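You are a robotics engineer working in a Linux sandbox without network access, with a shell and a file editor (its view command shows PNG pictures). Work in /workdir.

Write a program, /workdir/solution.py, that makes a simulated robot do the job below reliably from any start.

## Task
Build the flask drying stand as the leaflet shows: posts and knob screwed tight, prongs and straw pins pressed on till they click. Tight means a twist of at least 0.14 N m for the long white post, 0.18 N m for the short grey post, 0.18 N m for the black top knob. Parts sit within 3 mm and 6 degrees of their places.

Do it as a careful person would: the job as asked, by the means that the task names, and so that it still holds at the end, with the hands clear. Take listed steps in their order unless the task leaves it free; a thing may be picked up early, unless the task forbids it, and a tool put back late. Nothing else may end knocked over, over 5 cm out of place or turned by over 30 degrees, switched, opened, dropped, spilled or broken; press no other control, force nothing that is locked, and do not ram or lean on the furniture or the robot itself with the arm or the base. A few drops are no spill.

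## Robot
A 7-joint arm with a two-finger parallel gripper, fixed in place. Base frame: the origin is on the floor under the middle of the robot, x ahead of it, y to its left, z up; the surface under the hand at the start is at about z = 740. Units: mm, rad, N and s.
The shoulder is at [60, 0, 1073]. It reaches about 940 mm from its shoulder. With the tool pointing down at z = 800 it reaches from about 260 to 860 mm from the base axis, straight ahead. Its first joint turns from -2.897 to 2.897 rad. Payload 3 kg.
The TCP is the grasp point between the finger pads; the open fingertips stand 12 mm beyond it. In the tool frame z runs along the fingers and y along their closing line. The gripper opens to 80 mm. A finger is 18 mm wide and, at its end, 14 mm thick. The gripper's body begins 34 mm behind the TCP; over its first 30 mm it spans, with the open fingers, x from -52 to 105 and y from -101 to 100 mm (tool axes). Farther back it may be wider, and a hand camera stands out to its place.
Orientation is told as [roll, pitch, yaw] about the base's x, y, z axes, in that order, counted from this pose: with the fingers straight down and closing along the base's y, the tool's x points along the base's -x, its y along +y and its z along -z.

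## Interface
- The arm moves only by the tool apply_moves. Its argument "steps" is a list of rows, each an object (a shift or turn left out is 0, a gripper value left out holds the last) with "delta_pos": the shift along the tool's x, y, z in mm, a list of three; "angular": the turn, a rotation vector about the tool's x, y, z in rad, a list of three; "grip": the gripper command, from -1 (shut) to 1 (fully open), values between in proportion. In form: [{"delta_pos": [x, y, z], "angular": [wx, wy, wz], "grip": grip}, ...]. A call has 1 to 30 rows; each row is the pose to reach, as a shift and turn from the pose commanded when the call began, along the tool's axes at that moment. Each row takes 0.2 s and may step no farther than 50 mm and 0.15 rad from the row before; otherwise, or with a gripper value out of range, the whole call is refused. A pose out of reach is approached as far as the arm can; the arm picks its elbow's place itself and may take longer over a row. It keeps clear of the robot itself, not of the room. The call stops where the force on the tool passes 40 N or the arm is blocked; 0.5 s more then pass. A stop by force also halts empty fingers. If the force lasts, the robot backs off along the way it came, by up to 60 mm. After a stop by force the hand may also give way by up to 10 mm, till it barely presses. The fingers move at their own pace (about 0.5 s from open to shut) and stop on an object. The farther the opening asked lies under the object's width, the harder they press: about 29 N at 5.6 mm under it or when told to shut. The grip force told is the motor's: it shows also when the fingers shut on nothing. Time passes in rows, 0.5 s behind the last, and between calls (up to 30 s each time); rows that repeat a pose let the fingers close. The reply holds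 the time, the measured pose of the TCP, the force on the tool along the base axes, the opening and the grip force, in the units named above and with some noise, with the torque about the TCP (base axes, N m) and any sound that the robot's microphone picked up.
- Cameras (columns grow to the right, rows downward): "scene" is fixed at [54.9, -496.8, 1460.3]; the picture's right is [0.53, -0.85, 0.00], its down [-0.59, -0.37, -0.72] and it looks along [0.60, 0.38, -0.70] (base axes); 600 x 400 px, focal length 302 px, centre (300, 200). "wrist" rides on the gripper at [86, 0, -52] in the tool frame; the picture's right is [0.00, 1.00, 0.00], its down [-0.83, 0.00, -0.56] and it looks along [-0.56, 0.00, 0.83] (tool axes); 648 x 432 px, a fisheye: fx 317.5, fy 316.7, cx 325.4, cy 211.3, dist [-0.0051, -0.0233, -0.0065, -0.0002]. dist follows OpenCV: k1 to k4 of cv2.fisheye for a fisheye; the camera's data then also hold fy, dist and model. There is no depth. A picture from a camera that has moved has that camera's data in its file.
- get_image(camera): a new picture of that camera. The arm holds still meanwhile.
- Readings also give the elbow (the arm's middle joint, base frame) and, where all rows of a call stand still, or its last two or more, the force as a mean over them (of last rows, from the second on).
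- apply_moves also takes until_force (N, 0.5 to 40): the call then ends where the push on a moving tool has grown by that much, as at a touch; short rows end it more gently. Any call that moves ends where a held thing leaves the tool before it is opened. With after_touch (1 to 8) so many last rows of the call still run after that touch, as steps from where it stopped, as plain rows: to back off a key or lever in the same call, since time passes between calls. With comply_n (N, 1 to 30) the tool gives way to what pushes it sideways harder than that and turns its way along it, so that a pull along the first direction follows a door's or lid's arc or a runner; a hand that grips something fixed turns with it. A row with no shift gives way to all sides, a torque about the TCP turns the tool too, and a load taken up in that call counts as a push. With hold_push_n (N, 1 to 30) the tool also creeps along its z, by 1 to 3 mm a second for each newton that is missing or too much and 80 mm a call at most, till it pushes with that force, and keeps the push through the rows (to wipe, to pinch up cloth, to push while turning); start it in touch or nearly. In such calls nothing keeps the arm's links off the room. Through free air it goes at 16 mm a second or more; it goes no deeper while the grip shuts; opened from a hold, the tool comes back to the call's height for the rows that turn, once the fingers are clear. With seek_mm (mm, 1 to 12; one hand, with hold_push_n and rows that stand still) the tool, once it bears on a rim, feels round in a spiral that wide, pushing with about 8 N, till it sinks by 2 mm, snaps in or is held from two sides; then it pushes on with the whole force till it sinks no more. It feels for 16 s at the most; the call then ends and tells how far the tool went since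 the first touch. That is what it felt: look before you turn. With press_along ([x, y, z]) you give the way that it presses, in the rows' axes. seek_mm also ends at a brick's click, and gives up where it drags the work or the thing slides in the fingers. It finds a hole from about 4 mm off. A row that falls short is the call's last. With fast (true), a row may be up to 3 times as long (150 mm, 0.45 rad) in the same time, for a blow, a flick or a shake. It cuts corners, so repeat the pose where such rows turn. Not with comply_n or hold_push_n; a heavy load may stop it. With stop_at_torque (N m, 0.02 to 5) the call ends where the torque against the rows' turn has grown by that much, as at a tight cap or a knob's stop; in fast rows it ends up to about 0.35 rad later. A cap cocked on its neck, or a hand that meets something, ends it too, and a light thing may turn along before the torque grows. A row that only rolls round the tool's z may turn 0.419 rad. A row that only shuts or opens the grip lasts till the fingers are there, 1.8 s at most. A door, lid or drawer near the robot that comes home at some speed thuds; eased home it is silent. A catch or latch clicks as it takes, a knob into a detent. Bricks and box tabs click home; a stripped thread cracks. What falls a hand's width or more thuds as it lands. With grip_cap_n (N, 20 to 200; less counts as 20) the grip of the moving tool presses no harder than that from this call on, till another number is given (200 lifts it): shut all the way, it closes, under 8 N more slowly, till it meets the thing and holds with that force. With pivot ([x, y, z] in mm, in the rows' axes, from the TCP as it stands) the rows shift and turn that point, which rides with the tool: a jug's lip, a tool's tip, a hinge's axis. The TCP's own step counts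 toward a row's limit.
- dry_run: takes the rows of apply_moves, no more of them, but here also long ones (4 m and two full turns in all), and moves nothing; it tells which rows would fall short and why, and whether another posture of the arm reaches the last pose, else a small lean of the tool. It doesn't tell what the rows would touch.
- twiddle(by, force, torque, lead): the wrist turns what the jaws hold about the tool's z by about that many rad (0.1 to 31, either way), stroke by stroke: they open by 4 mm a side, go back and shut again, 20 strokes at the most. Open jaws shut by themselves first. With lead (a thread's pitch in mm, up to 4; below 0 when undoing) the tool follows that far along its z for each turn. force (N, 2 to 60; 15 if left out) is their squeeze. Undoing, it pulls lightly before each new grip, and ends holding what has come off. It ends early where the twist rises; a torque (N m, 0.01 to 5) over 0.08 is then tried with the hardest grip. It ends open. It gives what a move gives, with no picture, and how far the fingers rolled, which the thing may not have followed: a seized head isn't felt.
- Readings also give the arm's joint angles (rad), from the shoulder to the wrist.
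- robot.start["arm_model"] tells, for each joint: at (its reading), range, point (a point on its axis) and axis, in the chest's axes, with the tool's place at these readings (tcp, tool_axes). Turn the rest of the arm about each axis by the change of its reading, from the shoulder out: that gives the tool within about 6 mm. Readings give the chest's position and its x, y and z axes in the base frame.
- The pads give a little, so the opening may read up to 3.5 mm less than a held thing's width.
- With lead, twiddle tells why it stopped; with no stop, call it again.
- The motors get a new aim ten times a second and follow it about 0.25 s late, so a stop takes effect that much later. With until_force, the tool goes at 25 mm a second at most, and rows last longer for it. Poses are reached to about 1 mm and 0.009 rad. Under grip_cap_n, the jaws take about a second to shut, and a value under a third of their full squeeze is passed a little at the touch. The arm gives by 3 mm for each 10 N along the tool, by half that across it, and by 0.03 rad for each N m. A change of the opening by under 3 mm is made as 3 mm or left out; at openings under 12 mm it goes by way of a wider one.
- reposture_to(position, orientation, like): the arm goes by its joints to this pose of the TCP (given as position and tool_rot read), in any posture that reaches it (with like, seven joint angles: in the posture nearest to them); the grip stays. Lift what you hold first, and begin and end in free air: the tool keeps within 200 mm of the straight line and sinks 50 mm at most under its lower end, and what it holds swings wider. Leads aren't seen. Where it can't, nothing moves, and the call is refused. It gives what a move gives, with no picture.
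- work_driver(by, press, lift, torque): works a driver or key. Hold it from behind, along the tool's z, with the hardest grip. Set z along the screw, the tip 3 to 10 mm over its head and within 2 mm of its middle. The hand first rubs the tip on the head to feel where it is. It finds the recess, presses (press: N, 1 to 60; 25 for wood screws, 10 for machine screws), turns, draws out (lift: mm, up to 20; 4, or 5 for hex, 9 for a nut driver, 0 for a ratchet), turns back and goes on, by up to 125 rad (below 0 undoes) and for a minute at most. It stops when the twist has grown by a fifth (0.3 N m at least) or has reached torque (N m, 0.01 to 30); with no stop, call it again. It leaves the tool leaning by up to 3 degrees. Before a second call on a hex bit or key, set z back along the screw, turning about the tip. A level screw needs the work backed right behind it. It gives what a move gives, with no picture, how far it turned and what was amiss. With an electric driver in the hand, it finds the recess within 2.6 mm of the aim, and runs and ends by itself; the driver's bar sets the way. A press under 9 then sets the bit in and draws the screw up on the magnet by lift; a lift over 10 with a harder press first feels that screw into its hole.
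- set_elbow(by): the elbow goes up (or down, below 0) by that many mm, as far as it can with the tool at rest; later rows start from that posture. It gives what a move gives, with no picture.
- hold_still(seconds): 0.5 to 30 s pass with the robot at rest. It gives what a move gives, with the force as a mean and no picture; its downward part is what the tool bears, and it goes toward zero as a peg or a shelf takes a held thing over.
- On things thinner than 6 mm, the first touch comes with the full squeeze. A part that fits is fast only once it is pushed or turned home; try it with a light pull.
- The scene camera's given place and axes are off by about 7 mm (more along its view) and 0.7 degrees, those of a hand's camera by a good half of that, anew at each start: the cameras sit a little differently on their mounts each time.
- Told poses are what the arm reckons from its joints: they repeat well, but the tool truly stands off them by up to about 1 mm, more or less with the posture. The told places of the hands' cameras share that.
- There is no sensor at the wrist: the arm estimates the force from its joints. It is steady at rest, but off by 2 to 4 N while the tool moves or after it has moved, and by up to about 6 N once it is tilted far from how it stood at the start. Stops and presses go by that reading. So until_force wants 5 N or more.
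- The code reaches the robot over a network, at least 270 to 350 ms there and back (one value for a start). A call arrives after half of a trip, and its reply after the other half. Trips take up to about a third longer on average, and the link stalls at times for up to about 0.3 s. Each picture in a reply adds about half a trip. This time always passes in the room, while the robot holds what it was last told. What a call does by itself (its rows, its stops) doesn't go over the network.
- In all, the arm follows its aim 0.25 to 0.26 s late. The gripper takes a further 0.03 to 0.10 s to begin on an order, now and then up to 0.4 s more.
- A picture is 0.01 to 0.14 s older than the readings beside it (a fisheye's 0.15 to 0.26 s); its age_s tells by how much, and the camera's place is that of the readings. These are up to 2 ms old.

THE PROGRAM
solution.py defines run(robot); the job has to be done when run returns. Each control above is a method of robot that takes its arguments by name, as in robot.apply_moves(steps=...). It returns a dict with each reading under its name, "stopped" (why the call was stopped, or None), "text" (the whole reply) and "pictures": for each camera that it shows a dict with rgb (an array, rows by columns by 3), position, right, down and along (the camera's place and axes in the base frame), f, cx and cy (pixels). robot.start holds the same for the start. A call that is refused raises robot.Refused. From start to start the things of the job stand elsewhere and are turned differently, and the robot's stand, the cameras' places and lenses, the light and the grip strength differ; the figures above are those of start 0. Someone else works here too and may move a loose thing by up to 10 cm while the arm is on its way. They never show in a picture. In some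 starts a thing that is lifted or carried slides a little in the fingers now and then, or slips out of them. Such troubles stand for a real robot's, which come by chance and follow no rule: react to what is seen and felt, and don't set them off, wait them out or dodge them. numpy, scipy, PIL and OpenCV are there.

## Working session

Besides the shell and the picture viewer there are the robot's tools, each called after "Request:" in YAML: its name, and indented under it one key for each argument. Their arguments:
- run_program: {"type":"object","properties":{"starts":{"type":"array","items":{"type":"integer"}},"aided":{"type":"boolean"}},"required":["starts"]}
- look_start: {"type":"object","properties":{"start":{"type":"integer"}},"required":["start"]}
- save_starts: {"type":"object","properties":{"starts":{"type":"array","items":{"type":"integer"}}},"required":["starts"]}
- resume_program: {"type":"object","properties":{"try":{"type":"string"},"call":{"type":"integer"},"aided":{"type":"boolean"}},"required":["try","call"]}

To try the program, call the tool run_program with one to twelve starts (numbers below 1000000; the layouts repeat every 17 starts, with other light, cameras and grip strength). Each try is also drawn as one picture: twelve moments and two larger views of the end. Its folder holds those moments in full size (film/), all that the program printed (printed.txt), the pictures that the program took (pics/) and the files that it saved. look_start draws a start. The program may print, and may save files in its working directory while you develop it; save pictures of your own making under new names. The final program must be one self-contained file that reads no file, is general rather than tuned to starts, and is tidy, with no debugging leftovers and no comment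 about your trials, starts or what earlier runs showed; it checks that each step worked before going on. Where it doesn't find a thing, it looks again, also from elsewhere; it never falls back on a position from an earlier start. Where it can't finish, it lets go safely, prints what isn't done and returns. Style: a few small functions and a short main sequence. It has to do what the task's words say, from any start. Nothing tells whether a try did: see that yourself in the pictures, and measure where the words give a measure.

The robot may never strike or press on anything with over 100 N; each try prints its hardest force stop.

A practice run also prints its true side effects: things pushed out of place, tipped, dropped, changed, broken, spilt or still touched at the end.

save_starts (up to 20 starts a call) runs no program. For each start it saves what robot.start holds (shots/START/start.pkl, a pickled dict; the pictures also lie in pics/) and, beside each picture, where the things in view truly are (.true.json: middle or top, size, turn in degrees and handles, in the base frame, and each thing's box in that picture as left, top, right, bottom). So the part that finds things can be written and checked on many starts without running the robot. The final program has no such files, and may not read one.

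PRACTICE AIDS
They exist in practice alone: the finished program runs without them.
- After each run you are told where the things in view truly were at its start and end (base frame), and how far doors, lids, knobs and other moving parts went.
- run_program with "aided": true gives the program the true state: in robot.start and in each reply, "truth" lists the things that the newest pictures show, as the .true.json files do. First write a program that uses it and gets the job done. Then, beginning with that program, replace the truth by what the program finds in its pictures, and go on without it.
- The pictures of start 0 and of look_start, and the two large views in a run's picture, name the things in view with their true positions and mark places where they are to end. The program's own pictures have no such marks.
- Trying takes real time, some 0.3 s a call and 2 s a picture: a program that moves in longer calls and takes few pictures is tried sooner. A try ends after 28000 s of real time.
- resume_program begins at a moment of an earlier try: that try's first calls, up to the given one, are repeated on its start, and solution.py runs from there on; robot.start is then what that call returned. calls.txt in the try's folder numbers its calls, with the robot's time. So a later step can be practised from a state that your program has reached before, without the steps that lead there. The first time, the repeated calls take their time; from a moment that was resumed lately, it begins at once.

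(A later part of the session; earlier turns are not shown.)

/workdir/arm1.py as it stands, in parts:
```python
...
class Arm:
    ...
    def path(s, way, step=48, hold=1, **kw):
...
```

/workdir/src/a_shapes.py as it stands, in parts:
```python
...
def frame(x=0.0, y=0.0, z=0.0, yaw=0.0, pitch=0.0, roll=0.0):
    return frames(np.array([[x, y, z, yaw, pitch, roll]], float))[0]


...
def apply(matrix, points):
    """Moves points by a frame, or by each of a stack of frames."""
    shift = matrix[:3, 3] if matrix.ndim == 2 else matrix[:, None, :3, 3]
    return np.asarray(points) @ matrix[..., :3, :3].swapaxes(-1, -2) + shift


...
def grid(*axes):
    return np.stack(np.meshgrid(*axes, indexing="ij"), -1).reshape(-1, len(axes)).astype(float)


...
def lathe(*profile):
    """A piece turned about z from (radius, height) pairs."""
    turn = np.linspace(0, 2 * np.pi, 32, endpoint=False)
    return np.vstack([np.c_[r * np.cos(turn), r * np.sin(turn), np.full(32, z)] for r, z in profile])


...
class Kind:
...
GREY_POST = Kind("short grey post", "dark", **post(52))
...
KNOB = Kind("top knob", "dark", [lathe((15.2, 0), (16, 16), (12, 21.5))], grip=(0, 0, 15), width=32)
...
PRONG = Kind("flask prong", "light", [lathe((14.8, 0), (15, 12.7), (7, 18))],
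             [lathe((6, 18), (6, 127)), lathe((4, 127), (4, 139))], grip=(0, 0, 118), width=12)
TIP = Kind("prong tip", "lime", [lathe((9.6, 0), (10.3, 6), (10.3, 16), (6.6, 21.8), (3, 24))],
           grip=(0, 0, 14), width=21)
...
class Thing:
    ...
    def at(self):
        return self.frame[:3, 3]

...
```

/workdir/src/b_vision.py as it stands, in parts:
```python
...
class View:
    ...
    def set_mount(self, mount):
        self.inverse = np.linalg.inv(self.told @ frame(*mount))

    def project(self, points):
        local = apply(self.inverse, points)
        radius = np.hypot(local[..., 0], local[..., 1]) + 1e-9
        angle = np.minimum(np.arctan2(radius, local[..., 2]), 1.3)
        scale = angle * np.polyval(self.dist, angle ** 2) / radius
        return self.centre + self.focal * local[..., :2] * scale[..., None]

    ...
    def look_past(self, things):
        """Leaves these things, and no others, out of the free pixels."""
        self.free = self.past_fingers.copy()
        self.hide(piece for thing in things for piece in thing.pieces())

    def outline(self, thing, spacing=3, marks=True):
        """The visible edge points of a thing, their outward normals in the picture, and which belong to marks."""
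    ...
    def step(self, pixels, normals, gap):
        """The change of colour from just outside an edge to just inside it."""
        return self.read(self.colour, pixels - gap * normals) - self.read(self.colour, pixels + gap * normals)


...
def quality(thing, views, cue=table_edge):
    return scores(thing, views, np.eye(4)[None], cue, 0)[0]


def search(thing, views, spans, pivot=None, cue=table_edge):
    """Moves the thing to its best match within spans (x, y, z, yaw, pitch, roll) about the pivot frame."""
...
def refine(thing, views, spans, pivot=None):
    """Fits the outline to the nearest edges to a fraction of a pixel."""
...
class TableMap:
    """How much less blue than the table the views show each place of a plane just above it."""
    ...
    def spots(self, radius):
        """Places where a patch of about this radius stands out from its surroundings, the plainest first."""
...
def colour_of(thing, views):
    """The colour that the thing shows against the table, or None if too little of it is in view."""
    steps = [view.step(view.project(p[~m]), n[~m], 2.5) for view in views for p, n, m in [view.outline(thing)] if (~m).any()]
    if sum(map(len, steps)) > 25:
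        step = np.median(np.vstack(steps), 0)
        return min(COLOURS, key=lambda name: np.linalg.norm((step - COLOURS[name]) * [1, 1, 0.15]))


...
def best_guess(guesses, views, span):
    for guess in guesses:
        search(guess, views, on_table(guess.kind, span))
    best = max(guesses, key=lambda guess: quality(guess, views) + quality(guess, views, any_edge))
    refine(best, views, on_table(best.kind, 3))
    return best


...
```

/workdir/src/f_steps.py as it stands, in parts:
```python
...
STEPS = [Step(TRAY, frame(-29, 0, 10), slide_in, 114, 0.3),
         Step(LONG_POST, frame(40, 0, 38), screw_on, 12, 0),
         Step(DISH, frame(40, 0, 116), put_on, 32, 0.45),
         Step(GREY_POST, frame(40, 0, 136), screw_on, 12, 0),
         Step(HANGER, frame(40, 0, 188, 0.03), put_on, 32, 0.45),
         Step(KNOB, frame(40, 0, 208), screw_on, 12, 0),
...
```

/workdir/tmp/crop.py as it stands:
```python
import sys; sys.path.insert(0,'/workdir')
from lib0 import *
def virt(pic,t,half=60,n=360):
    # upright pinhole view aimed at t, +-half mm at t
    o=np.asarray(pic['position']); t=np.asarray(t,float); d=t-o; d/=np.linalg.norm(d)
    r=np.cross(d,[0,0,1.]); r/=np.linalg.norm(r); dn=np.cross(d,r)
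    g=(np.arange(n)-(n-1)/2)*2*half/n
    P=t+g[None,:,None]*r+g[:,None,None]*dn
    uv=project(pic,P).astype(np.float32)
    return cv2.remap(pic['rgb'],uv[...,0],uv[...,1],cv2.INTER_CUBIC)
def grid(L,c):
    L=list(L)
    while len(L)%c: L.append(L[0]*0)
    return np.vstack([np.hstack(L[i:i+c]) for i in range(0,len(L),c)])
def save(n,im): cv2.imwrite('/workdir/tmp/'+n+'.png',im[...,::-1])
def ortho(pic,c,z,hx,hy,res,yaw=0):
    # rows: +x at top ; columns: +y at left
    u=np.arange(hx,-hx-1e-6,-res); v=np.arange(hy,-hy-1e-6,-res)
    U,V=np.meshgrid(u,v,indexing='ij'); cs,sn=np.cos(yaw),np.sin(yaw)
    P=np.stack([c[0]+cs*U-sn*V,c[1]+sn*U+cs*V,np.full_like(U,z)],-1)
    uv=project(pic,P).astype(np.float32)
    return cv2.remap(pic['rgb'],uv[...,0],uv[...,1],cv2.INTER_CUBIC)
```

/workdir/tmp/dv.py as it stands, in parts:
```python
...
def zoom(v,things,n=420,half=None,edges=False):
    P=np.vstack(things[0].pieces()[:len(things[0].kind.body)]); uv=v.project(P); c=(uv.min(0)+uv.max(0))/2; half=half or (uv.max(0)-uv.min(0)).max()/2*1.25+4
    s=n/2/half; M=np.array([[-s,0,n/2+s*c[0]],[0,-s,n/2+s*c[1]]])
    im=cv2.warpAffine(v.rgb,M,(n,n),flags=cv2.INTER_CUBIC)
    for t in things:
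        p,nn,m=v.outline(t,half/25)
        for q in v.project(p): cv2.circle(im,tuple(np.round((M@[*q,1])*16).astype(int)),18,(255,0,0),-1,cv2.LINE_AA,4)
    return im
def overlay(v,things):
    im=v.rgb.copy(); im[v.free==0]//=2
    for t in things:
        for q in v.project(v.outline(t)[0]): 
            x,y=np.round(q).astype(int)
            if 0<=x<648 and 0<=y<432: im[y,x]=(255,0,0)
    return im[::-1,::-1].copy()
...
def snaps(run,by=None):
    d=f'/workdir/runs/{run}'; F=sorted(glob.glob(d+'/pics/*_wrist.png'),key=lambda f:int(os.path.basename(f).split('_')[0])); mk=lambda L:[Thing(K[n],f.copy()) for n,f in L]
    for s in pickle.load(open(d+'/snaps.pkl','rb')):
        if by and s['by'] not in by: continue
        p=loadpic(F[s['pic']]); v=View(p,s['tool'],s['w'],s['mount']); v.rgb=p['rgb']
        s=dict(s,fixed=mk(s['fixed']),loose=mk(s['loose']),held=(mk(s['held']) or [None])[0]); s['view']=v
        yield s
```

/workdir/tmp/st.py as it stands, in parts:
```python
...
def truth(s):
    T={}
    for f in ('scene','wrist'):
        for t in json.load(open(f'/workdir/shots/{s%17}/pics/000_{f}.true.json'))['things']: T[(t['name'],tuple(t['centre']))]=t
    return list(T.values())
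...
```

View /workdir/runs/022_start12/film.png

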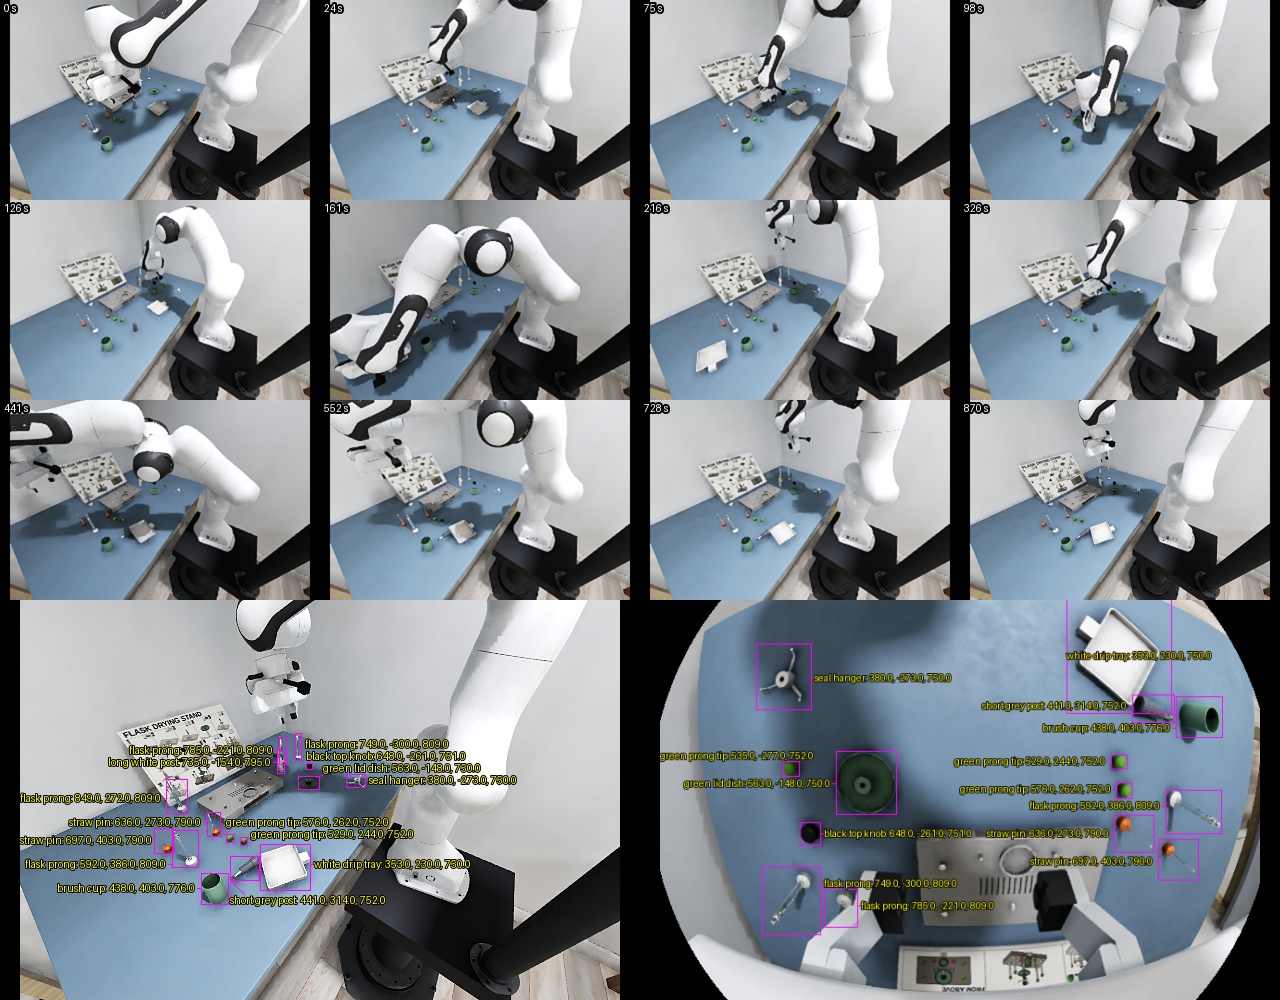

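```bash
cd /workdir/tmp && cat > t14.py <<'E'
from dv import *
S=[s for s in snaps('022_start12',['look_from']) if 20<s['pic']<=38]
for lo,hi in ((21,26),(21,38)):
    G=[s for s in S if lo<=s['pic']<=hi]; views=[s['view'] for s in G]; ref=G[0]
    for v in views: v.look_past(ref['fixed']+[t for t in ref['loose'] if t.kind.colour!='dark'])
    tm=TableMap(views,10)
    for p in ((408,244),(648,-260)):
      sp=tm.spots(14); d=[np.hypot(x-p[0],y-p[1]) for x,y in sp]; print(lo,hi,'rank',np.argmin(d),min(d),len(sp))
      for kind in (GREY_POST,KNOB):
        t=best_guess([Thing(kind,frame(*p,740))],views,16)
        steps = [view.step(view.project(p[~m]), n[~m], 2.5) for view in views for p, n, m in [view.outline(t)] if (~m).any()]
        print(' ',kind.name,t.at,quality(t,views),quality(t,views,any_edge),colour_of(t,views),np.median(np.vstack(steps),0))
t=Thing(GREY_POST,frame(408,244,740))
save('a',tile([zoom(v,[t],300) for v in views if len(v.outline(t)[0])>10][:8],4))
E
python t14.py
```

```text
21 26 rank 12 6.708203932499369 53
  short grey post [406.64 244.06 740.  ] 0.07583169592544436 0.823024626654773 shadow [ 0.04 -0.01 -0.67]
  top knob [405.84 252.44 740.  ] 0.2522785137535881 0.5595972522840117 shadow [ 0.03 -0.01 -0.15]
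21 26 rank 0 0.0 53
  short grey post [ 646.99 -259.66  740.  ] 0.3701818516664207 0.7315021889941532 dark [ 0.09 -0.05 -0.85]
  top knob [ 647.78 -260.01  740.  ] 0.28715256793845084 0.9657552156285102 dark [ 0.12 -0.07 -1.47]
21 38 rank 37 9.486832980505138 60
  short grey post [403.72 248.13 740.  ] 0.14144786570505422 0.689110326066846 shadow [ 0.03 -0.01 -0.32]
  top knob [404.95 250.69 740.  ] 0.1536371012056989 0.5770937860355153 shadow [ 0.02 -0.01 -0.17]
21 38 rank 0 0.0 60
  short grey post [ 647.09 -259.27  740.  ] 0.3860599567942208 0.7477488789908496 dark [ 0.1  -0.05 -0.73]
  top knob [ 648.   -259.94  740.  ] 0.4073954511390971 0.9831884552531484 dark [ 0.12 -0.09 -1.32]
```

View /workdir/tmp/a.png

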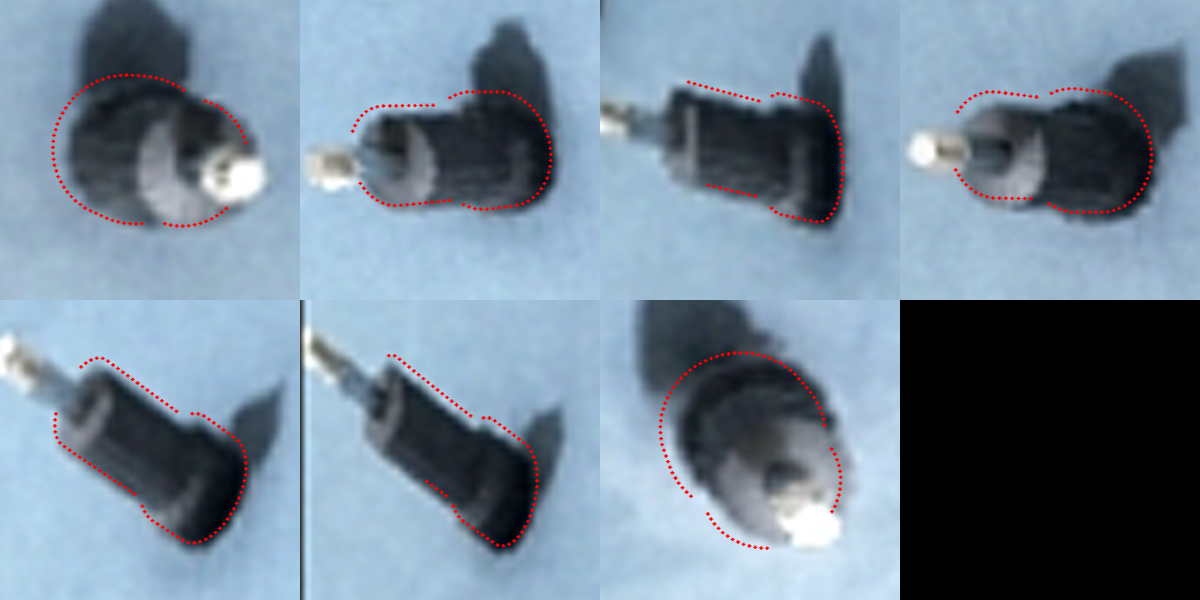

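```bash
cd /workdir/tmp && n=$(grep -n "does not go on" ../runs/022_start9/log.txt | head -1 | cut -d: -f1); sed -n "$((n-72)),$((n-42))p" ../runs/022_start9/log.txt | sed -E 's/ +/ /g; s/array//g; s/stopped in row ([0-9]+): the force on the tool changed.*as the tool got/TOUCH\1/; s/ j \[.*\] / /' | cut -c1-150; grep -A1 -E "< line_up" ../runs/022_start9/log.txt | tail -15 | sed -E 's/ +/ /g' | grep -v "^--"
```

```text
[ 502 p 88 t 946.4] apply 2 [ 771.9 -233.8 937.2] [ 0.01 -0.3 0.55] F [ 0. -1. 0.] Tz 0.07 w 19.1 
[ 503 p 88 t 947.6] apply 2 [ 771.7 -233.9 935.8] [ 0.01 -0.3 0.55] F [-0. -1. 0.] Tz 0.03 w 19.1 
[ 504 p 88 t 950.2] apply 10 {'until_force': 10} [ 771.4 -233.8 933.1] [ 0. -0.29 0.56] F [ 0. -1. -0.] Tz 0.11 w 19.1 TOUCH8 
[ 505 p 88 t 952.1] apply 8 {'until_force': 10} [ 771.5 -234. 933.1] [ 0. -0.3 0.56] F [ 0. -1. 0.] Tz 0.07 w 19.1 TOUCH5 
[ 506 p 88 t 953.7] apply 4 {'hold_push_n': 16} [ 771.4 -233.9 933. ] [-0. -0.31 0.56] F [-2. 0. 16.] Tz 0.03 w 19.1 
[ 507 p 88 t 955.0] apply 2 [ 771.4 -233.9 933. ] [-0. -0.31 0.56] F [-0. -1. 11.] Tz -0.02 w 19.1 
[ 508 p 88 t 956.3] apply 2 [ 773.6 -233.2 933. ] [ 0. -0.3 0.55] F [-4. -3. 8.] Tz 0.13 w 19.1 
[ 509 p 88 t 957.6] apply 2 [ 775.1 -230.2 930.6] [ 0.01 -0.31 0.55] F [-0. -1. -0.] Tz 0.02 w 19.1 
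[ 510 p 88 t 958.9] apply 2 [ 775.6 -231.8 936.6] [ 0.01 -0.31 0.55] F [ 0. -1. -1.] Tz -0.08 w 19.1 
[ 511 p 88 t 961.5] apply 11 {'until_force': 10} [ 776. -231.9 932.2] [ 0.01 -0.31 0.55] F [-0. -1. 0.] Tz 0.12 w 19.1 TOUCH9 
[ 512 p 88 t 963.5] apply 8 {'until_force': 10} [ 776.2 -231.7 932.1] [ 0.01 -0.31 0.55] F [-1. -1. 1.] Tz 0.12 w 19.1 TOUCH6 
[ 513 p 88 t 965.2] apply 4 {'hold_push_n': 16} [ 776.2 -231.6 931.8] [ 0. -0.31 0.55] F [-6. 2. 16.] Tz 0.12 w 19.1 
[ 514 p 88 t 966.6] apply 3 [ 776.3 -231.4 931.7] [ 0.01 -0.3 0.55] F [-8. 2. 11.] Tz 0.11 w 19.1 
[ 515 p 88 t 967.9] apply 2 [ 774.2 -230.6 930. ] [ 0. -0.31 0.56] F [ 5. -2. 0.] Tz 0.16 w 19.1 
[ 516 p 88 t 969.1] apply 2 [ 771. -230.4 935.9] [ 0.01 -0.3 0.55] F [ 1. -1. 0.] Tz 0.04 w 19.1 
[ 517 p 88 t 971.6] apply 10 {'until_force': 10} [ 770.7 -230.8 933.1] [ 0.01 -0.3 0.55] F [ 0. -1. 0.] Tz 0.05 w 19.1 TOUCH8 
[ 518 p 88 t 973.5] apply 8 {'until_force': 10} [ 771. -230.7 933.1] [ 0. -0.3 0.54] F [-0. -1. 0.] Tz -0.07 w 19.1 TOUCH5 
[ 519 p 88 t 975.1] apply 4 {'hold_push_n': 16} [ 771. -231. 933.] [-0.01 -0.3 0.54] F [-2. 2. 15.] Tz -0.1 w 19.1 
[ 520 p 88 t 976.6] apply 3 [ 770.6 -231.2 933. ] [-0. -0.32 0.56] F [ 1. 0. 10.] Tz -0.06 w 19.1 
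[ 521 p 88 t 977.9] apply 2 [ 771.9 -232.3 932.2] [ 0.01 -0.31 0.56] F [0. 4. 6.] Tz -0.04 w 19.1 
[ 522 p 88 t 979.1] apply 2 [ 771.9 -232.7 932.4] [ 0.01 -0.31 0.56] F [4. 5. 1.] Tz -0.04 w 19.1 
[ 523 p 88 t 980.4] apply 2 [ 770.9 -237.8 935.4] [ 0.01 -0.31 0.56] F [ 0. -0. -1.] Tz 0.02 w 19.1 
[ 524 p 88 t 982.8] apply 10 {'until_force': 10} [ 771.6 -237.3 933. ] [ 0.01 -0.31 0.56] F [0. 0. 0.] Tz -0.05 w 19.1 TOUCH7 
[ 525 p 88 t 984.9] apply 9 {'until_force': 10} [ 771.6 -237.3 933. ] [ 0. -0.31 0.56] F [0. 0. 0.] Tz -0.06 w 19.1 TOUCH6 
[ 526 p 88 t 986.5] apply 4 {'hold_push_n': 16} [ 771.4 -237.3 933. ] [-0. -0.32 0.56] F [-2. 1. 15.] Tz 0.06 w 19.1 
[ 527 p 88 t 987.8] apply 2 [ 771.2 -237.4 933. ] [-0. -0.32 0.56] F [ 0. 1. 12.] Tz 0.05 w 19.1 
[ 528 p 88 t 989.1] apply 2 [ 774.1 -233.2 933. ] [-0. -0.31 0.56] F [-1. -3. 6.] Tz -0.02 w 19.1 
[ 529 p 88 t 990.4] apply 2 [ 775.2 -230.8 931.9] [ 0. -0.31 0.56] F [-2. -2. 0.] Tz 0.08 w 19.1 
[ 530 p 88 t 991.7] apply 2 [ 775.2 -231.2 935.5] [ 0. -0.31 0.56] F [ 0. -0. -1.] Tz -0.04 w 19.1 
[ 531 p 88 t 994.1] apply 10 {'until_force': 10} [ 775. -230.8 932. ] [ 0. -0.31 0.57] F [-0. -1. 0.] Tz 0.0 w 19.1 TOUCH8 
[ 532 p 88 t 996.1] apply 8 {'until_force': 10} [ 774.8 -231. 931.8] [ 0. -0.31 0.57] F [-1. -1. 1.] Tz -0.01 w 19.1 TOUCH5 
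[ 489 p 88 t 924.0] < line_up [ 773.16 -232.09 922.01 0.56 -0.31] [ 4.27 -0.34 15.44]
[ 489 p 88 t 924.0] < base [ 728.65 -120.13 740. ] 0.0019
[ 632 p107 t1168.4] < line_up [ 769.12 -234. 920.79 -1.02 0.01] [-1.03 0.71 14.78]
[ 632 p107 t1168.4] < base [ 726.68 -121.79 740. ] -0.0132
[ 653 p112 t1203.2] < line_up [771.78 -10.21 920.1 -0.71 0.01] [-0.5 0.35 14.09]
[ 653 p112 t1203.2] < base [ 726.53 -121.87 740. ] -0.0067
[ 674 p117 t1239.0] < line_up [ 678.77 -233.07 920.48 -0.36 0.01] [-1.8 0.22 14.46]
[ 674 p117 t1239.0] < base [ 726.68 -121.98 740. ] -0.0117
[ 696 p122 t1275.6] < line_up [682.53 -7.94 920.59 0.16 0.01] [-0.45 -0.14 14.59]
[ 696 p122 t1275.6] < base [ 726.71 -120.49 740. ] -0.0104
```

```bash
cd /workdir/tmp && W=230 ./before 022_start13 "slipped out" 5;  W=230 ./before 022_start17 "slipped out" 5; grep -h "held thing" ../runs/02[02]*/log.txt | sed -E 's/.*stopped/stopped/' | cut -c1-300
```

```text
[ 94 p 28 t 232.7] apply 14 [340.7 379. 787.9] [ 0. -0.11 0.93] F [ 2. 2. -0.] Tz -0.06 w 29.6 j [ 0.06 -0.14 0.13 0.11] 
[ 95 p 29 t 232.7] pic
[ 95 p 29 t 232.7] > see_held 
[ 95 p 29 t 232.7] < see_held False [-68.05 -0.3 25.79]
[ 96 p 29 t 234.0] apply 3 [340.7 379. 785.7] [ 0. -0.11 0.93] F [ 2. 2. -0.] Tz 0.02 w 0.0 j [ 0.06 -0.14 0.13 0.11] stopped in row 1: the held thing left the tool; the commanded pose is now the measured one 
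[ 96 p 29 t 234.0] ! set_aside the drip tray slipped out of the fingers
[ 96 p 29 t 234.0] ! recover the drip tray slipped out of the fingers
[ 126 p 38 t 296.6] apply 1 [425.4 276. 757.5] [-0. 0. 0.63] F [0. 1. 1.] Tz 0.22 w 29.4 j [-0.24 0.45 0.24 -0.32] 
[ 127 p 38 t 298.0] apply 3 [425.3 275.9 772.5] [-0. 0. 0.63] F [ 0. 2. -0.] Tz 0.1 w 29.4 j [-0.28 0.42 0.27 -0.29] 
[ 127 p 38 t 298.0] < fetch 8.125894970767433e-05 [-68.23 0. 17.5 ]
[ 127 p 38 t 298.0] > line_up 
[ 128 p 38 t 299.8] apply 16 [424.7 275.5 909.3] [-0. -0. 0.63] F [-0. 2. -1.] Tz 0.2 w 0.0 j [-0.5 0. 0.59 0.01] stopped in row 4: the held thing left the tool; the commanded pose is now the measured one 
[ 128 p 38 t 299.8] ! line_up the drip tray slipped out of the fingers
[ 128 p 38 t 299.8] ! carry_out the drip tray slipped out of the fingers
stopped in row 8: the held thing left the tool; the commanded pose is now the measured one heard: thud
stopped in row 11: the held thing left the tool; the commanded pose is now the measured one heard: thud
stopped in row 9: the held thing left the tool; the commanded pose is now the measured one heard: thud
stopped in row 1: the held thing left the tool; the commanded pose is now the measured one 
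stopped in row 4: the held thing left the tool; the commanded pose is now the measured one 
```

```bash
cd /workdir/tmp && for s in 9 10 11 13 14 16; do echo "== $s"; grep -E "< base" ../runs/022_start$s/log.txt | sed -E 's/.*< base \[ *([-0-9.]+) +([-0-9.]+) +740. *\] ([-0-9.e]+).*/\1 \2 \3/' | awk 'NR==1{x=$1;y=$2;h=$3; printf "%.1f %.1f %.4f: ",x,y,h} NR>1{printf "(%.1f %.1f %.0f) ", $1-x,$2-y,($3-h)*1000} END{print ""}'; done; grep -h "true" -l ../shots/*/*.json 2>/dev/null | head -2; python - <<'E'
import sys; sys.path.insert(0,'/workdir/tmp')
from st import truth
print([t['name'] for t in truth(9)][:20])
E
```

```text
== 9
726.3 -120.6 -0.0003: (0.0 0.0 0) (0.8 0.0 -1) (1.1 0.4 -2) (0.9 0.4 -1) (1.2 0.4 -1) (1.4 0.4 0) (4.5 0.0 2) (1.8 0.3 1) (1.9 0.8 0) (1.8 -0.4 -0) (1.9 1.5 1) (2.1 -0.2 2) (2.0 1.0 0) (2.3 0.4 2) (0.0 -0.5 -10) (-0.0 -0.6 -10) (0.3 -1.2 -13) (0.2 -1.3 -6) (0.3 -1.4 -11) (0.4 0.1 -10) 
== 10
774.0 -220.0 0.0008: (0.0 0.0 -0) (0.4 0.2 0) (0.8 0.5 -0) (0.6 0.5 0) (0.3 0.5 -0) (0.4 0.2 -0) (2.9 0.4 1) (-0.1 0.4 0) (1.1 1.1 -1) (0.6 0.5 1) (0.3 0.1 -1) (0.9 -0.1 1) (1.1 1.1 -1) (0.9 -0.0 2) (0.4 -0.2 -0) (0.8 0.4 2) (0.5 0.0 -0) (0.9 0.3 2) (-0.4 0.9 -8) (0.6 -0.2 0) (1.2 0.8 -0) 
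== 11
726.3 -19.0 0.0030: (0.0 0.0 -0) (0.3 0.6 -1) (1.3 1.0 -0) (1.3 0.8 1) (1.1 0.7 2) (1.5 0.5 1) (4.3 1.3 2) (0.8 0.6 1) (1.7 0.9 1) (0.9 0.0 0) (0.8 0.5 1) (1.9 0.5 2) (2.1 1.4 2) (2.1 1.1 2) (1.3 1.6 1) (2.2 0.3 1) (2.2 1.4 2) 
== 13
726.1 79.7 0.0005: (-0.1 0.0 0) (-0.2 0.2 0) (-0.2 0.2 0) (-0.1 0.4 0) (0.3 0.5 -0) (0.4 0.9 2) (0.4 0.7 2) (0.2 0.9 3) (0.8 0.5 2) (3.0 1.2 2) (0.9 0.8 3) (1.5 1.0 -0) (0.5 0.9 2) (0.9 0.6 2) (1.1 0.2 3) (1.4 1.5 0) (0.5 -0.0 1) (0.9 1.1 1) (0.7 0.5 5) (0.8 1.7 5) 
== 14
725.0 -21.1 0.0002: (0.0 0.0 0) (0.3 0.4 -0) (0.5 0.1 -1) (0.4 0.0 -1) (0.6 0.0 -2) (0.8 -0.3 -3) (3.9 -0.9 -7) (1.0 -1.2 -8) (1.2 -0.5 -9) (1.3 -1.0 -9) (1.4 -0.0 -8) (1.8 -1.1 -7) (1.6 -0.1 -9) (1.5 -1.2 -8) (1.6 -0.2 -8) (1.8 -0.9 -8) (1.6 0.1 -8) 
== 16
724.5 -19.9 0.0006: (0.0 0.0 -0) (0.5 -0.0 -1) (0.2 0.4 -2) (-0.1 0.1 -0) (-0.1 0.2 -1) (0.4 0.1 -2) (2.7 -1.1 -2) (0.9 -0.6 -2) (0.2 0.1 -4) (0.3 -0.0 -2) (-0.2 0.6 -3) (0.6 -0.8 -1) (0.5 0.5 -3) (0.1 -0.7 -2) (0.0 0.4 -2) (0.8 -0.9 -2) (0.4 0.4 -2) 
['white drip tray', 'green prong tip', 'green prong tip', 'green prong tip', 'green prong tip', 'brush cup', 'green lid dish', 'seal hanger', 'flask prong', 'flask prong', 'flask prong', 'flask prong', 'straw pin', 'straw pin', 'long white post', 'short grey post']
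```

```bash
cd /workdir/tmp && cat > t14.py <<'E'
from dv import *
ims=[]
for st,pics in ((9,(87,88)),(10,None)):
  for s in snaps(f'022_start{st}',['line_up']):
    if s['held'].kind is not TIP or (pics and s['pic'] not in pics): continue
    v=s['view']; t=Thing(TIP,s['tool']@s['held'].frame); v.look_past(s['loose']+s['fixed'][2:]+[t])
    ims.append(overlay(v,[s['fixed'][0]])); print(st,s['pic'])
save('a',tile(ims[:6],2))
E
python t14.py
```

```text
9 87
9 88
10 93
10 94
10 104
10 105
10 115
10 116
10 120
10 121
10 125
10 126
10 133
10 134
```

View /workdir/tmp/a.png

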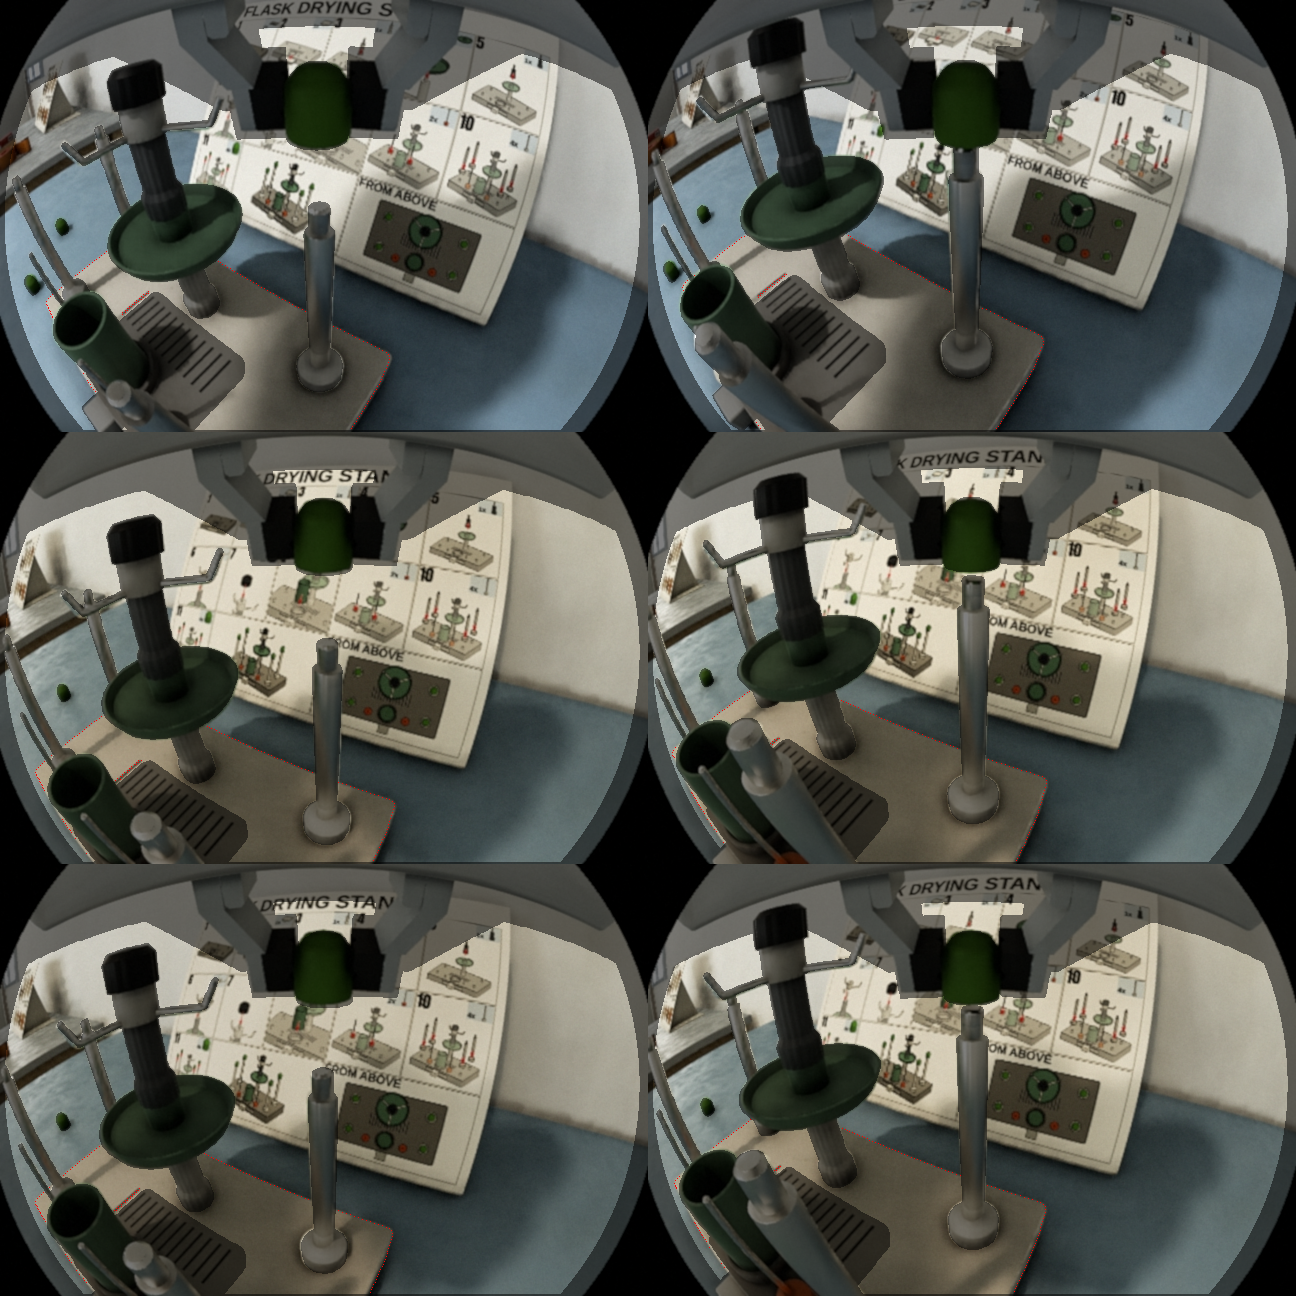

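```bash
cd /workdir/tmp && cat > t16.py <<'E'
from dv import *
TR={9:{(45,-112):(769,-233),(45,112):(771,-9),(-45,-112):(679,-232),(-45,112):(681,-8)},
10:{(45,-112):(821,-331),(45,112):(819,-107),(-45,-112):(731,-331),(-45,112):(729,-107.5)},
11:{(45,-112):(771,-131),(45,112):(771,93),(-45,-112):(681,-131.5),(-45,112):(681,92.5)},
13:{(45,-112):(771,-31),(45,112):(770,193),(-45,-112):(681,-32),(-45,112):(680,192.5)},
14:{(45,-112):(770,-133),(45,112):(772,91),(-45,-112):(680.5,-132),(-45,112):(682,92)},
16:{(45,-112):(770,-132),(45,112):(770,92),(-45,-112):(680,-132),(-45,112):(680,92)}}
WH=Kind('p','light',PRONG.body+PRONG.faint); TOP=Kind('p','light',[lathe((6,100),(6,127)),PRONG.faint[1]],[PRONG.faint[0]])
for st in TR:
  B0=None; last=None
  for s in snaps(f'022_start{st}',['line_up']):
    if B0 is None: B0=s['fixed'][0].frame.copy()
    if s['held'].kind is not TIP: continue
    step=STEPS[s['done']]; uv=tuple(step.seat[:2,3].astype(int)); tr=np.array(TR[st][uv])
    v=s['view']; t=Thing(TIP,s['tool']@s['held'].frame); out=[]
    for kind in (WH,TOP):
        p=Thing(kind,B0@frame(*uv,38)); v.look_past(s['loose']+[f for f in s['fixed'][2:] if np.linalg.norm(f.at-p.at)>10]+[t])
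        search(p,[v],(4,4,0,0,0,0),cue=any_edge); refine(p,[v],(2,2,0,0,0,0)); out+=[(p.at[:2]-tr).round(1),'%.2f'%quality(p,[v],any_edge)]
    print(st,s['pic'],uv,'init',((B0@step.seat)[:2,3]-tr).round(1),'run',((s['fixed'][0].frame@step.seat)[:2,3]-tr).round(1),*out)
E
python t16.py | awk 'NR%2==1'; for s in 9 10 11 13 14 16; do awk '/> carry_out/{k=$0; sub(/.*carry_out /,"",k)} /> engage/{e=1;n=0} e&&/until_force/{n++} e&&(/ w [0-9.]+ /&&0){} /< fetch|pic$/{if(e&&n>3)print FILENAME,k,n; e=0}' ../runs/022_start$s/log.txt; done
```

```text
9 87 (np.int64(45), np.int64(-112)) init [2.3 0.4] run [4.4 1.4] [4.5 1.3] 0.83 [-2.7 -2.2] 0.58
9 106 (np.int64(45), np.int64(-112)) init [2.3 0.4] run [ 1.1 -0.7] [ 0.9 -0.8] 0.90 [ 0.8 -0.4] 0.76
9 111 (np.int64(45), np.int64(112)) init [0.4 0.4] run [ 2.1 -1.4] [ 1.5 -0.6] 0.92 [ 1.5 -0.4] 0.79
9 116 (np.int64(-45), np.int64(-112)) init [ 2.3 -0.6] run [ 1.8 -1.6] [ 1.2 -0.7] 0.91 [ 0.9 -0.4] 0.78
9 121 (np.int64(-45), np.int64(112)) init [ 0.4 -0.6] run [ 2.  -1.5] [ 1.8 -0.2] 0.89 [ 1.4 -0.3] 0.74
10 93 (np.int64(45), np.int64(-112)) init [-1.9 -1. ] run [-0.8  0.1] [-0.6 -0.3] 0.76 [-5.4 -5.4] 0.58
10 104 (np.int64(45), np.int64(-112)) init [-1.9 -1. ] run [-1.5 -1.2] [-0.9 -0.3] 0.72 [-6.4 -3.2] 0.55
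10 115 (np.int64(45), np.int64(-112)) init [-1.9 -1. ] run [-1.4 -1. ] [-0.4 -0.5] 0.75 [-5.8 -3.2] 0.52
10 120 (np.int64(45), np.int64(112)) init [-0. -1.] run [ 0.6 -0.6] [ 0.4 -0.6] 0.78 [-0.1 -0.1] 0.72
10 125 (np.int64(-45), np.int64(-112)) init [-1.9 -1.1] run [-3.2  0.2] [-1.3 -0.7] 0.85 [-1.8 -0.3] 0.77
10 133 (np.int64(-45), np.int64(112)) init [-0.  -0.6] run [ 0.5 -0.7] [ 0.3 -0.2] 0.82 [-0.2  0. ] 0.71
11 90 (np.int64(45), np.int64(-112)) init [0.6 0.2] run [2.9 1.6] [3.  1.5] 0.86 [-2.  -1.7] 0.65
11 95 (np.int64(45), np.int64(112)) init [-0.   0.2] run [1.8 1.4] [1.3 1.3] 0.89 [1. 1.] 0.75
11 100 (np.int64(-45), np.int64(-112)) init [0.6 0.4] run [2.1 2. ] [2.1 0.9] 0.93 [1.5 1. ] 0.75
11 105 (np.int64(-45), np.int64(112)) init [-0.   0.4] run [2.  0.6] [1.1 1.1] 0.92 [0.6 1.1] 0.77
13 119 (np.int64(45), np.int64(-112)) init [ 0.1 -1.3] run [1.6 0.2] [ 0.6 -0.7] 0.87 [ 0.3 -0.1] 0.73
13 124 (np.int64(45), np.int64(112)) init [ 0.9 -1.3] run [ 1.4 -1.3] [ 1.9 -0.7] 0.83 [ 1.4 -1.1] 0.77
13 129 (np.int64(-45), np.int64(-112)) init [ 0.1 -0.4] run [1.1 0.7] [1.  0.2] 0.91 [0.3 0.1] 0.70
13 134 (np.int64(-45), np.int64(112)) init [ 0.9 -0.9] run [ 1.1 -0.6] [ 0.8 -0.2] 0.88 [ 0.1 -0.4] 0.74
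14 87 (np.int64(45), np.int64(-112)) init [ 0.1 -0.1] run [ 0.7 -0.6] [ 0.1 -1.3] 0.91 [-0.2 -0.5] 0.78
14 92 (np.int64(45), np.int64(112)) init [-2.  -0.1] run [ 0.4 -1.6] [ 0.5 -1.4] 0.84 [ 0.1 -1.9] 0.77
14 97 (np.int64(-45), np.int64(-112)) init [-0.4 -1.1] run [ 0.2 -0.9] [-0.1 -1.3] 0.91 [-0.7 -1.1] 0.75
14 102 (np.int64(-45), np.int64(112)) init [-2.  -1.1] run [ 0.7 -1.7] [ 0.4 -1.6] 0.89 [-0.3 -1.7] 0.77
16 90 (np.int64(45), np.int64(-112)) init [-0.4  0.1] run [-0.3  0.4] [-0.4 -0.3] 0.91 [-0.6  0.1] 0.75
16 95 (np.int64(45), np.int64(112)) init [-0.6  0.1] run [-0.2 -0.6] [-0.3 -0.1] 0.85 [-0.4 -0.3] 0.72
16 100 (np.int64(-45), np.int64(-112)) init [-0.4  0.1] run [-0.7  0.5] [-0.3 -0.3] 0.93 [-0.6 -0.1] 0.69
16 105 (np.int64(-45), np.int64(112)) init [-0.6  0.1] run [ 0.4 -0.8] [-0.1  0. ] 0.86 [-0.1 -0. ] 0.75
../runs/022_start9/log.txt (12, 'flask prong') 5
../runs/022_start9/log.txt (13, 'prong tip') 24
../runs/022_start10/log.txt (13, 'prong tip') 26
../runs/022_start10/log.txt (13, 'prong tip') 27
../runs/022_start10/log.txt (13, 'prong tip') 7
../runs/022_start10/log.txt (16, 'prong tip') 23
../runs/022_start11/log.txt (16, 'prong tip') 7
../runs/022_start13/log.txt (8, 'straw pin') 6
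../runs/022_start13/log.txt (14, 'prong tip') 9
../runs/022_start14/log.txt (15, 'prong tip') 7
```

```bash
cd /workdir/tmp && for s in 10 11 13 14 9; do echo == $s; awk '/> carry_out/{k=$0; sub(/.*carry_out /,"",k); on=(k ~ /tip/)} on&&/< fetch|< see_held|< line_up/{print} on&&/hold_push_n.: 16/{print}' ../runs/022_start$s/log.txt | sed -E 's/ +/ /g; s/^\[[^]]*\] //; s/apply 4 \{.hold_push_n.: 16\} (\[[^]]*\]).* F (\[[^]]*\]).*/P\1\2/; s/< see_held True/h/; s/< fetch [-0-9.e]+/\nF/; s/< line_up (\[[^]]*\]).*/aim \1/' | tr '\n' ' ' | sed 's/F \[/\nF [/g' | cut -c1-700; echo; done
```

```text
== 10
 
F [ 7.28 0. 15.03] h [ 4.29 0.23 16.49] h [ 5.07 0.38 16.11] aim [ 818.19 -333.39 922.71 0.46 -0.45] P[ 817.5 -333.5 933.2][-5. 2. 16.] P[ 816.6 -331.9 933.3][-5. 2. 15.] P[ 816.4 -336.2 933. ][-3. 2. 15.] P[ 820.2 -333. 931.8][-2. 3. 16.] P[ 817.7 -333.2 933. ][-6. 4. 15.] P[ 816.1 -336.6 933.2][-2. 0. 16.] P[ 821.1 -332.7 931.7][-5. 3. 15.] P[ 814.5 -335.6 933.4][-3. 2. 15.] P[ 823.2 -335.5 933.5][-2. 0. 15.] P[ 817.6 -332. 933.3][-4. 3. 15.] P[ 816.8 -336.4 933.4][-4. 2. 15.] P[ 822.7 -334.2 933.4][-4. 0. 16.] P[ 817.4 -331.1 933.2][-4. 2. 15.] h [ 4.58 -0.19 16.35]  
F [ 6.88 0.06 15.66] h [ 3.11 0.51 17.42] h [ 2.36 0.35 17.77] aim [ 815.53 -334.17 923.08 0.46 -0.44] P[ 814.4 -335.1 933.3][-3. 0. 16.] P[ 813.7 -332.4 933. ][-4. 1. 16.] P[ 813.5 -334.4 933.5][-3. 1. 15.] P[ 817.6 -333.2 933.3][-3. 1. 15.] P[ 812.8 -333. 933.2][-1. 0. 14.] P[ 815.4 -337. 933. ][-6. 2. 15.] P[ 818.5 -334.3 933.3][-5. 1. 15.] P[ 813.5 -337.9 933.2][-7. 2. 15.] P[ 819.7 -335.5 933.1][-5. 2. 16.] P[ 814.5 -329.7 933.1][-7. 2. 15.] P[ 813.9 -338.8 933.1][-5. 2. 15.] P[ 820. -335.3 933.4][-8. 1. 16.] P[ 814.7 -331.4 933.3][-5. 2. 14.] h [ 4. -0.03 16.99]  
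F [ 7.85 0. 14.97] h [ 6.28 0.19 15.74] h [ 6.85 0.88 16.67] aim [ 818.96 -333.21 923.93 0.46 -0.49] P[ 818.3 -334.8 933.6][-2. 3. 15.] P[ 818. -332. 933.9][-2. 0. 15.] P[ 818.1 -336.2 933.8][-5. 4. 16.] P[ 821.2 -331.9 923.1][-4. 3. 16.]  
F [-0.13 -0.03 14.1 ] h [-0.66 -0.51 14.1 ] h [-1.07 -0.46 14.1 ] aim [ 818.9 -106.48 920.1 -0.66 0. ] P[ 819.8 -107.4 919.8][-0. 0. 16.]  
F [-0.45 0. 14.6 ] h [-1.99 -0.06 14.6 ] h [-1.23 0.01 14.6 ] aim [ 728.61 -331.67 920.6 -0.46 -0. ] P[ 729.1 -331.2 920.9][ 4. -2. 4.] h [-7.71 0.02 16.73]  
F [-0.61 0.03 13.9 ] h [-0.75 0.43 13.9 ] h [-1.44 -0.17 13.91] aim [ 728.74 -106.86 919.9 -0.16 -0.01] P[ 729.9 -107.2 928.9][-7. -1. 16.] P[ 728.7 -107.4 929. ][ 2. -3. 15.] P[ 728.8 -107.9 929.2][-6. 2. 15.] P[ 732.3 -106.5 930.8][-4. -1. 15.] P[ 727.2 -104.2 930.8][-5. 2. 16.] P[ 728.4 -107.7 928.7][-7. 1. 16.] P[ 731.9 -106.7 931.1][-6. 1. 16.] P[ 725.7 -109.4 930.8][-2. 1. 16.] P[ 731.9 -106.7 930.9][-1. 0. 16.] P[ 726.8 -103.2 930.9][-1. 0. 16.] P[ 727.5 -107.6 919.8][-1. 2. 11.] 

== 11
 
F [ 6.69 0.06 14.98] h [ 2.98 0.13 16.73] h [ 6.36 -0.18 13.14] aim [ 774.47 -129.16 920.59 0.52 -0.41] P[ 775.8 -128.1 922. ][4. 6. 4.]  
F [-0.33 0. 13.8 ] h [-1.41 -0.51 13.8 ] h [-1.16 -0.7 13.8 ] aim [770.91 94.22 919.8 1. -0. ] P[771.8 95. 919.5][-1. 1. 17.]  
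F [ 0.84 0.07 14.1 ] h [-0.67 -0.11 14.1 ] h [-0.69 0.32 14.1 ] aim [ 683.24 -131.08 920.1 -0.2 -0. ] P[ 684.5 -131. 919.1][ 1. 1. 15.]  
F [-0.47 0.06 14.1 ] h [-1.67 -0.24 14.11] h [-2.59 0.03 14.11] aim [680.38 93.82 920.11 0.15 -0. ] P[681.4 93.8 928.7][ 4. 1. 16.] P[680.2 95.6 930.4][-2. 0. 16.] P[679.3 91.5 930.1][ 1. 2. 16.] P[682.4 93.8 919.3][-4. -0. 17.] 

== 13
 
F [-4.91 0.03 15.34] h [-6.88 0.48 14.74] h [-7.03 0.42 14.7 ] aim [769.58 -31.32 922.11 -0.57 0.3 ] P[770.2 -31.3 921. ][-1. 2. 17.]  
F [-0.5 0.06 13.1 ] h [-1.79 -0.43 13.11] h [-1.84 -0.4 13.11] aim [770.37 191.53 919.1 0.96 -0. ] P[771.5 192.3 927.3][-4. 3. 15.] P[768.4 192.5 929.2][-4. 1. 15.] P[769.4 189.4 929.1][-2. -1. 16.] P[772.3 192.2 927.9][-6. 1. 16.] P[770.1 193.1 918.3][-1. -1. 15.]  
F [-0.17 0.06 14.1 ] h [-0.4 -0.14 14.1 ] h [-0.56 -0.19 14.1 ] aim [681.78 -31.97 920.1 0.12 -0. ] P[682.2 -31.6 919.9][-2. 2. 16.]  
F [ 0.3 0.03 14.7 ] h [-1.16 -0.12 14.7 ] h [-0.88 -0.01 14.7 ] aim [680.47 192.85 920.7 0.3 -0. ] P[681.3 192.7 919.9][-2. 1. 16.] 

== 14
 
F [ 0.11 0. 13.9 ] h [-1.46 -1.07 13.91] h [-2.04 -0.44 13.91] aim [ 770.02 -132.63 919.91 -1.06 -0. ] P[ 770.9 -133.3 919.3][-6. 0. 16.]  
F [-0.03 0.06 14.5 ] h [-1.61 -0.92 14.5 ] h [-1.18 -0.63 14.5 ] aim [771.33 89.67 920.5 1. -0. ] P[771.8 91. 919.6][2. 2. 4.]  
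F [-0.13 0.06 13.7 ] h [-2.36 -0.84 13.69] h [-2.32 -0.85 13.69] aim [ 678.83 -132.36 919.69 -0.21 -0. ] P[ 678.6 -133.5 928.7][-5. 5. 16.] P[ 678.5 -130.9 928.7][-5. 2. 15.] P[ 677.4 -135.8 928.6][-7. 4. 16.] P[ 682.3 -132.6 917.5][-6. 3. 15.]  
F [ 0.46 0.03 13.7 ] h [-1.82 -0.96 13.71] h [-1.87 -0.95 13.71] aim [680.51 92. 919.71 0.14 -0. ] P[682.4 91.7 918.6][-2. 3. 16.] 

== 9
 
F [ 5.35 0.03 15.09] h [ 4.28 -0.39 15.44] h [ 4.27 -0.34 15.44] aim [ 773.16 -232.09 922.01 0.56 -0.31] P[ 774.6 -231. 930.9][-1. 2. 15.] P[ 773.9 -231. 930.9][ 0. 1. 14.] P[ 771.4 -233.9 933. ][-2. 0. 16.] P[ 776.2 -231.6 931.8][-6. 2. 16.] P[ 771. -231. 933.][-2. 2. 15.] P[ 771.4 -237.3 933. ][-2. 1. 15.] P[ 774.8 -230.9 931.6][-5. -1. 16.] P[ 771.1 -235. 933.2][-5. 1. 16.] P[ 778.4 -231.5 932.9][-5. 1. 17.] P[ 772.4 -227.5 933. ][-2. -1. 15.] P[ 771.8 -235.7 932.9][-2. -0. 15.] P[ 779.2 -231.8 933.1][-3. 0. 16.] P[ 771.8 -227.6 932.9][-1. 0. 16.] h [ 3.41 0.24 15.7 ]  
F [-0.53 0.03 14.79] h [-1.1 0.74 14.78] h [-1.03 0.71 14.78] aim [ 769.12 -234. 920.79 -1.02 0.01] P[ 769.7 -234. 920.7][-4. 0. 15.]  
F [-0.58 0. 14.09] h [-0.58 0.71 14.09] h [-0.5 0.35 14.09] aim [771.78 -10.21 920.1 -0.71 0.01] P[772.5 -10.3 920.6][-2. -1. 17.]  
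F [-0.37 0.01 14.5 ] h [-1.22 0.21 14.48] h [-1.8 0.22 14.46] aim [ 678.77 -233.07 920.48 -0.36 0.01] P[ 680.5 -233.2 922.7][3. 1. 3.]  
F [ 0.35 -0.04 14.61] h [-0.65 -0.12 14.59] h [-0.45 -0.14 14.59] aim [682.53 -7.94 920.59 0.16 0.01] P[683.8 -8. 920.1][-1. -0. 17.] 
```

```bash
cd /workdir/tmp && cat > t14.py <<'E'
from dv import *
ims=[]
for st,pic in ((9,2),(14,1),(10,3)):
    m=[s for s in snaps(f'022_start{st}',['pick_up'])][0]['mount']
    s=[s for s in snaps(f'022_start{st}',['look_from']) if s['pic']==pic][0]; print(m)
    v=s['view']; v.set_mount(m); k=5
    im=cv2.resize(v.rgb,None,fx=k,fy=k,interpolation=cv2.INTER_CUBIC); im=(255*(im/255)**0.6).astype(np.uint8)
    for side in (-1,1):
        C=grid((-9,9),(40*side,54*side),(-10,12))
        for a in C:
            for b in C:
                if (a!=b).sum()==1:
                    for q in v.project(apply(s['tool'],np.linspace(a,b,8))): cv2.circle(im,tuple(np.round(q*k+(k-1)/2).astype(int)),1,(255,0,0),-1)
    im=im[::-1,::-1]; ims.append(np.hstack([im[250:750,650:1200],im[250:750,2050:2600]]))
save('a',tile(ims,1))
E
python t14.py
```

```text
[-1.42  2.53  3.57 -0.    0.    0.  ]
[-2.13 -0.47  3.6   0.    0.    0.  ]
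[-0.15 -1.57 -6.    0.    0.   -0.  ]
```

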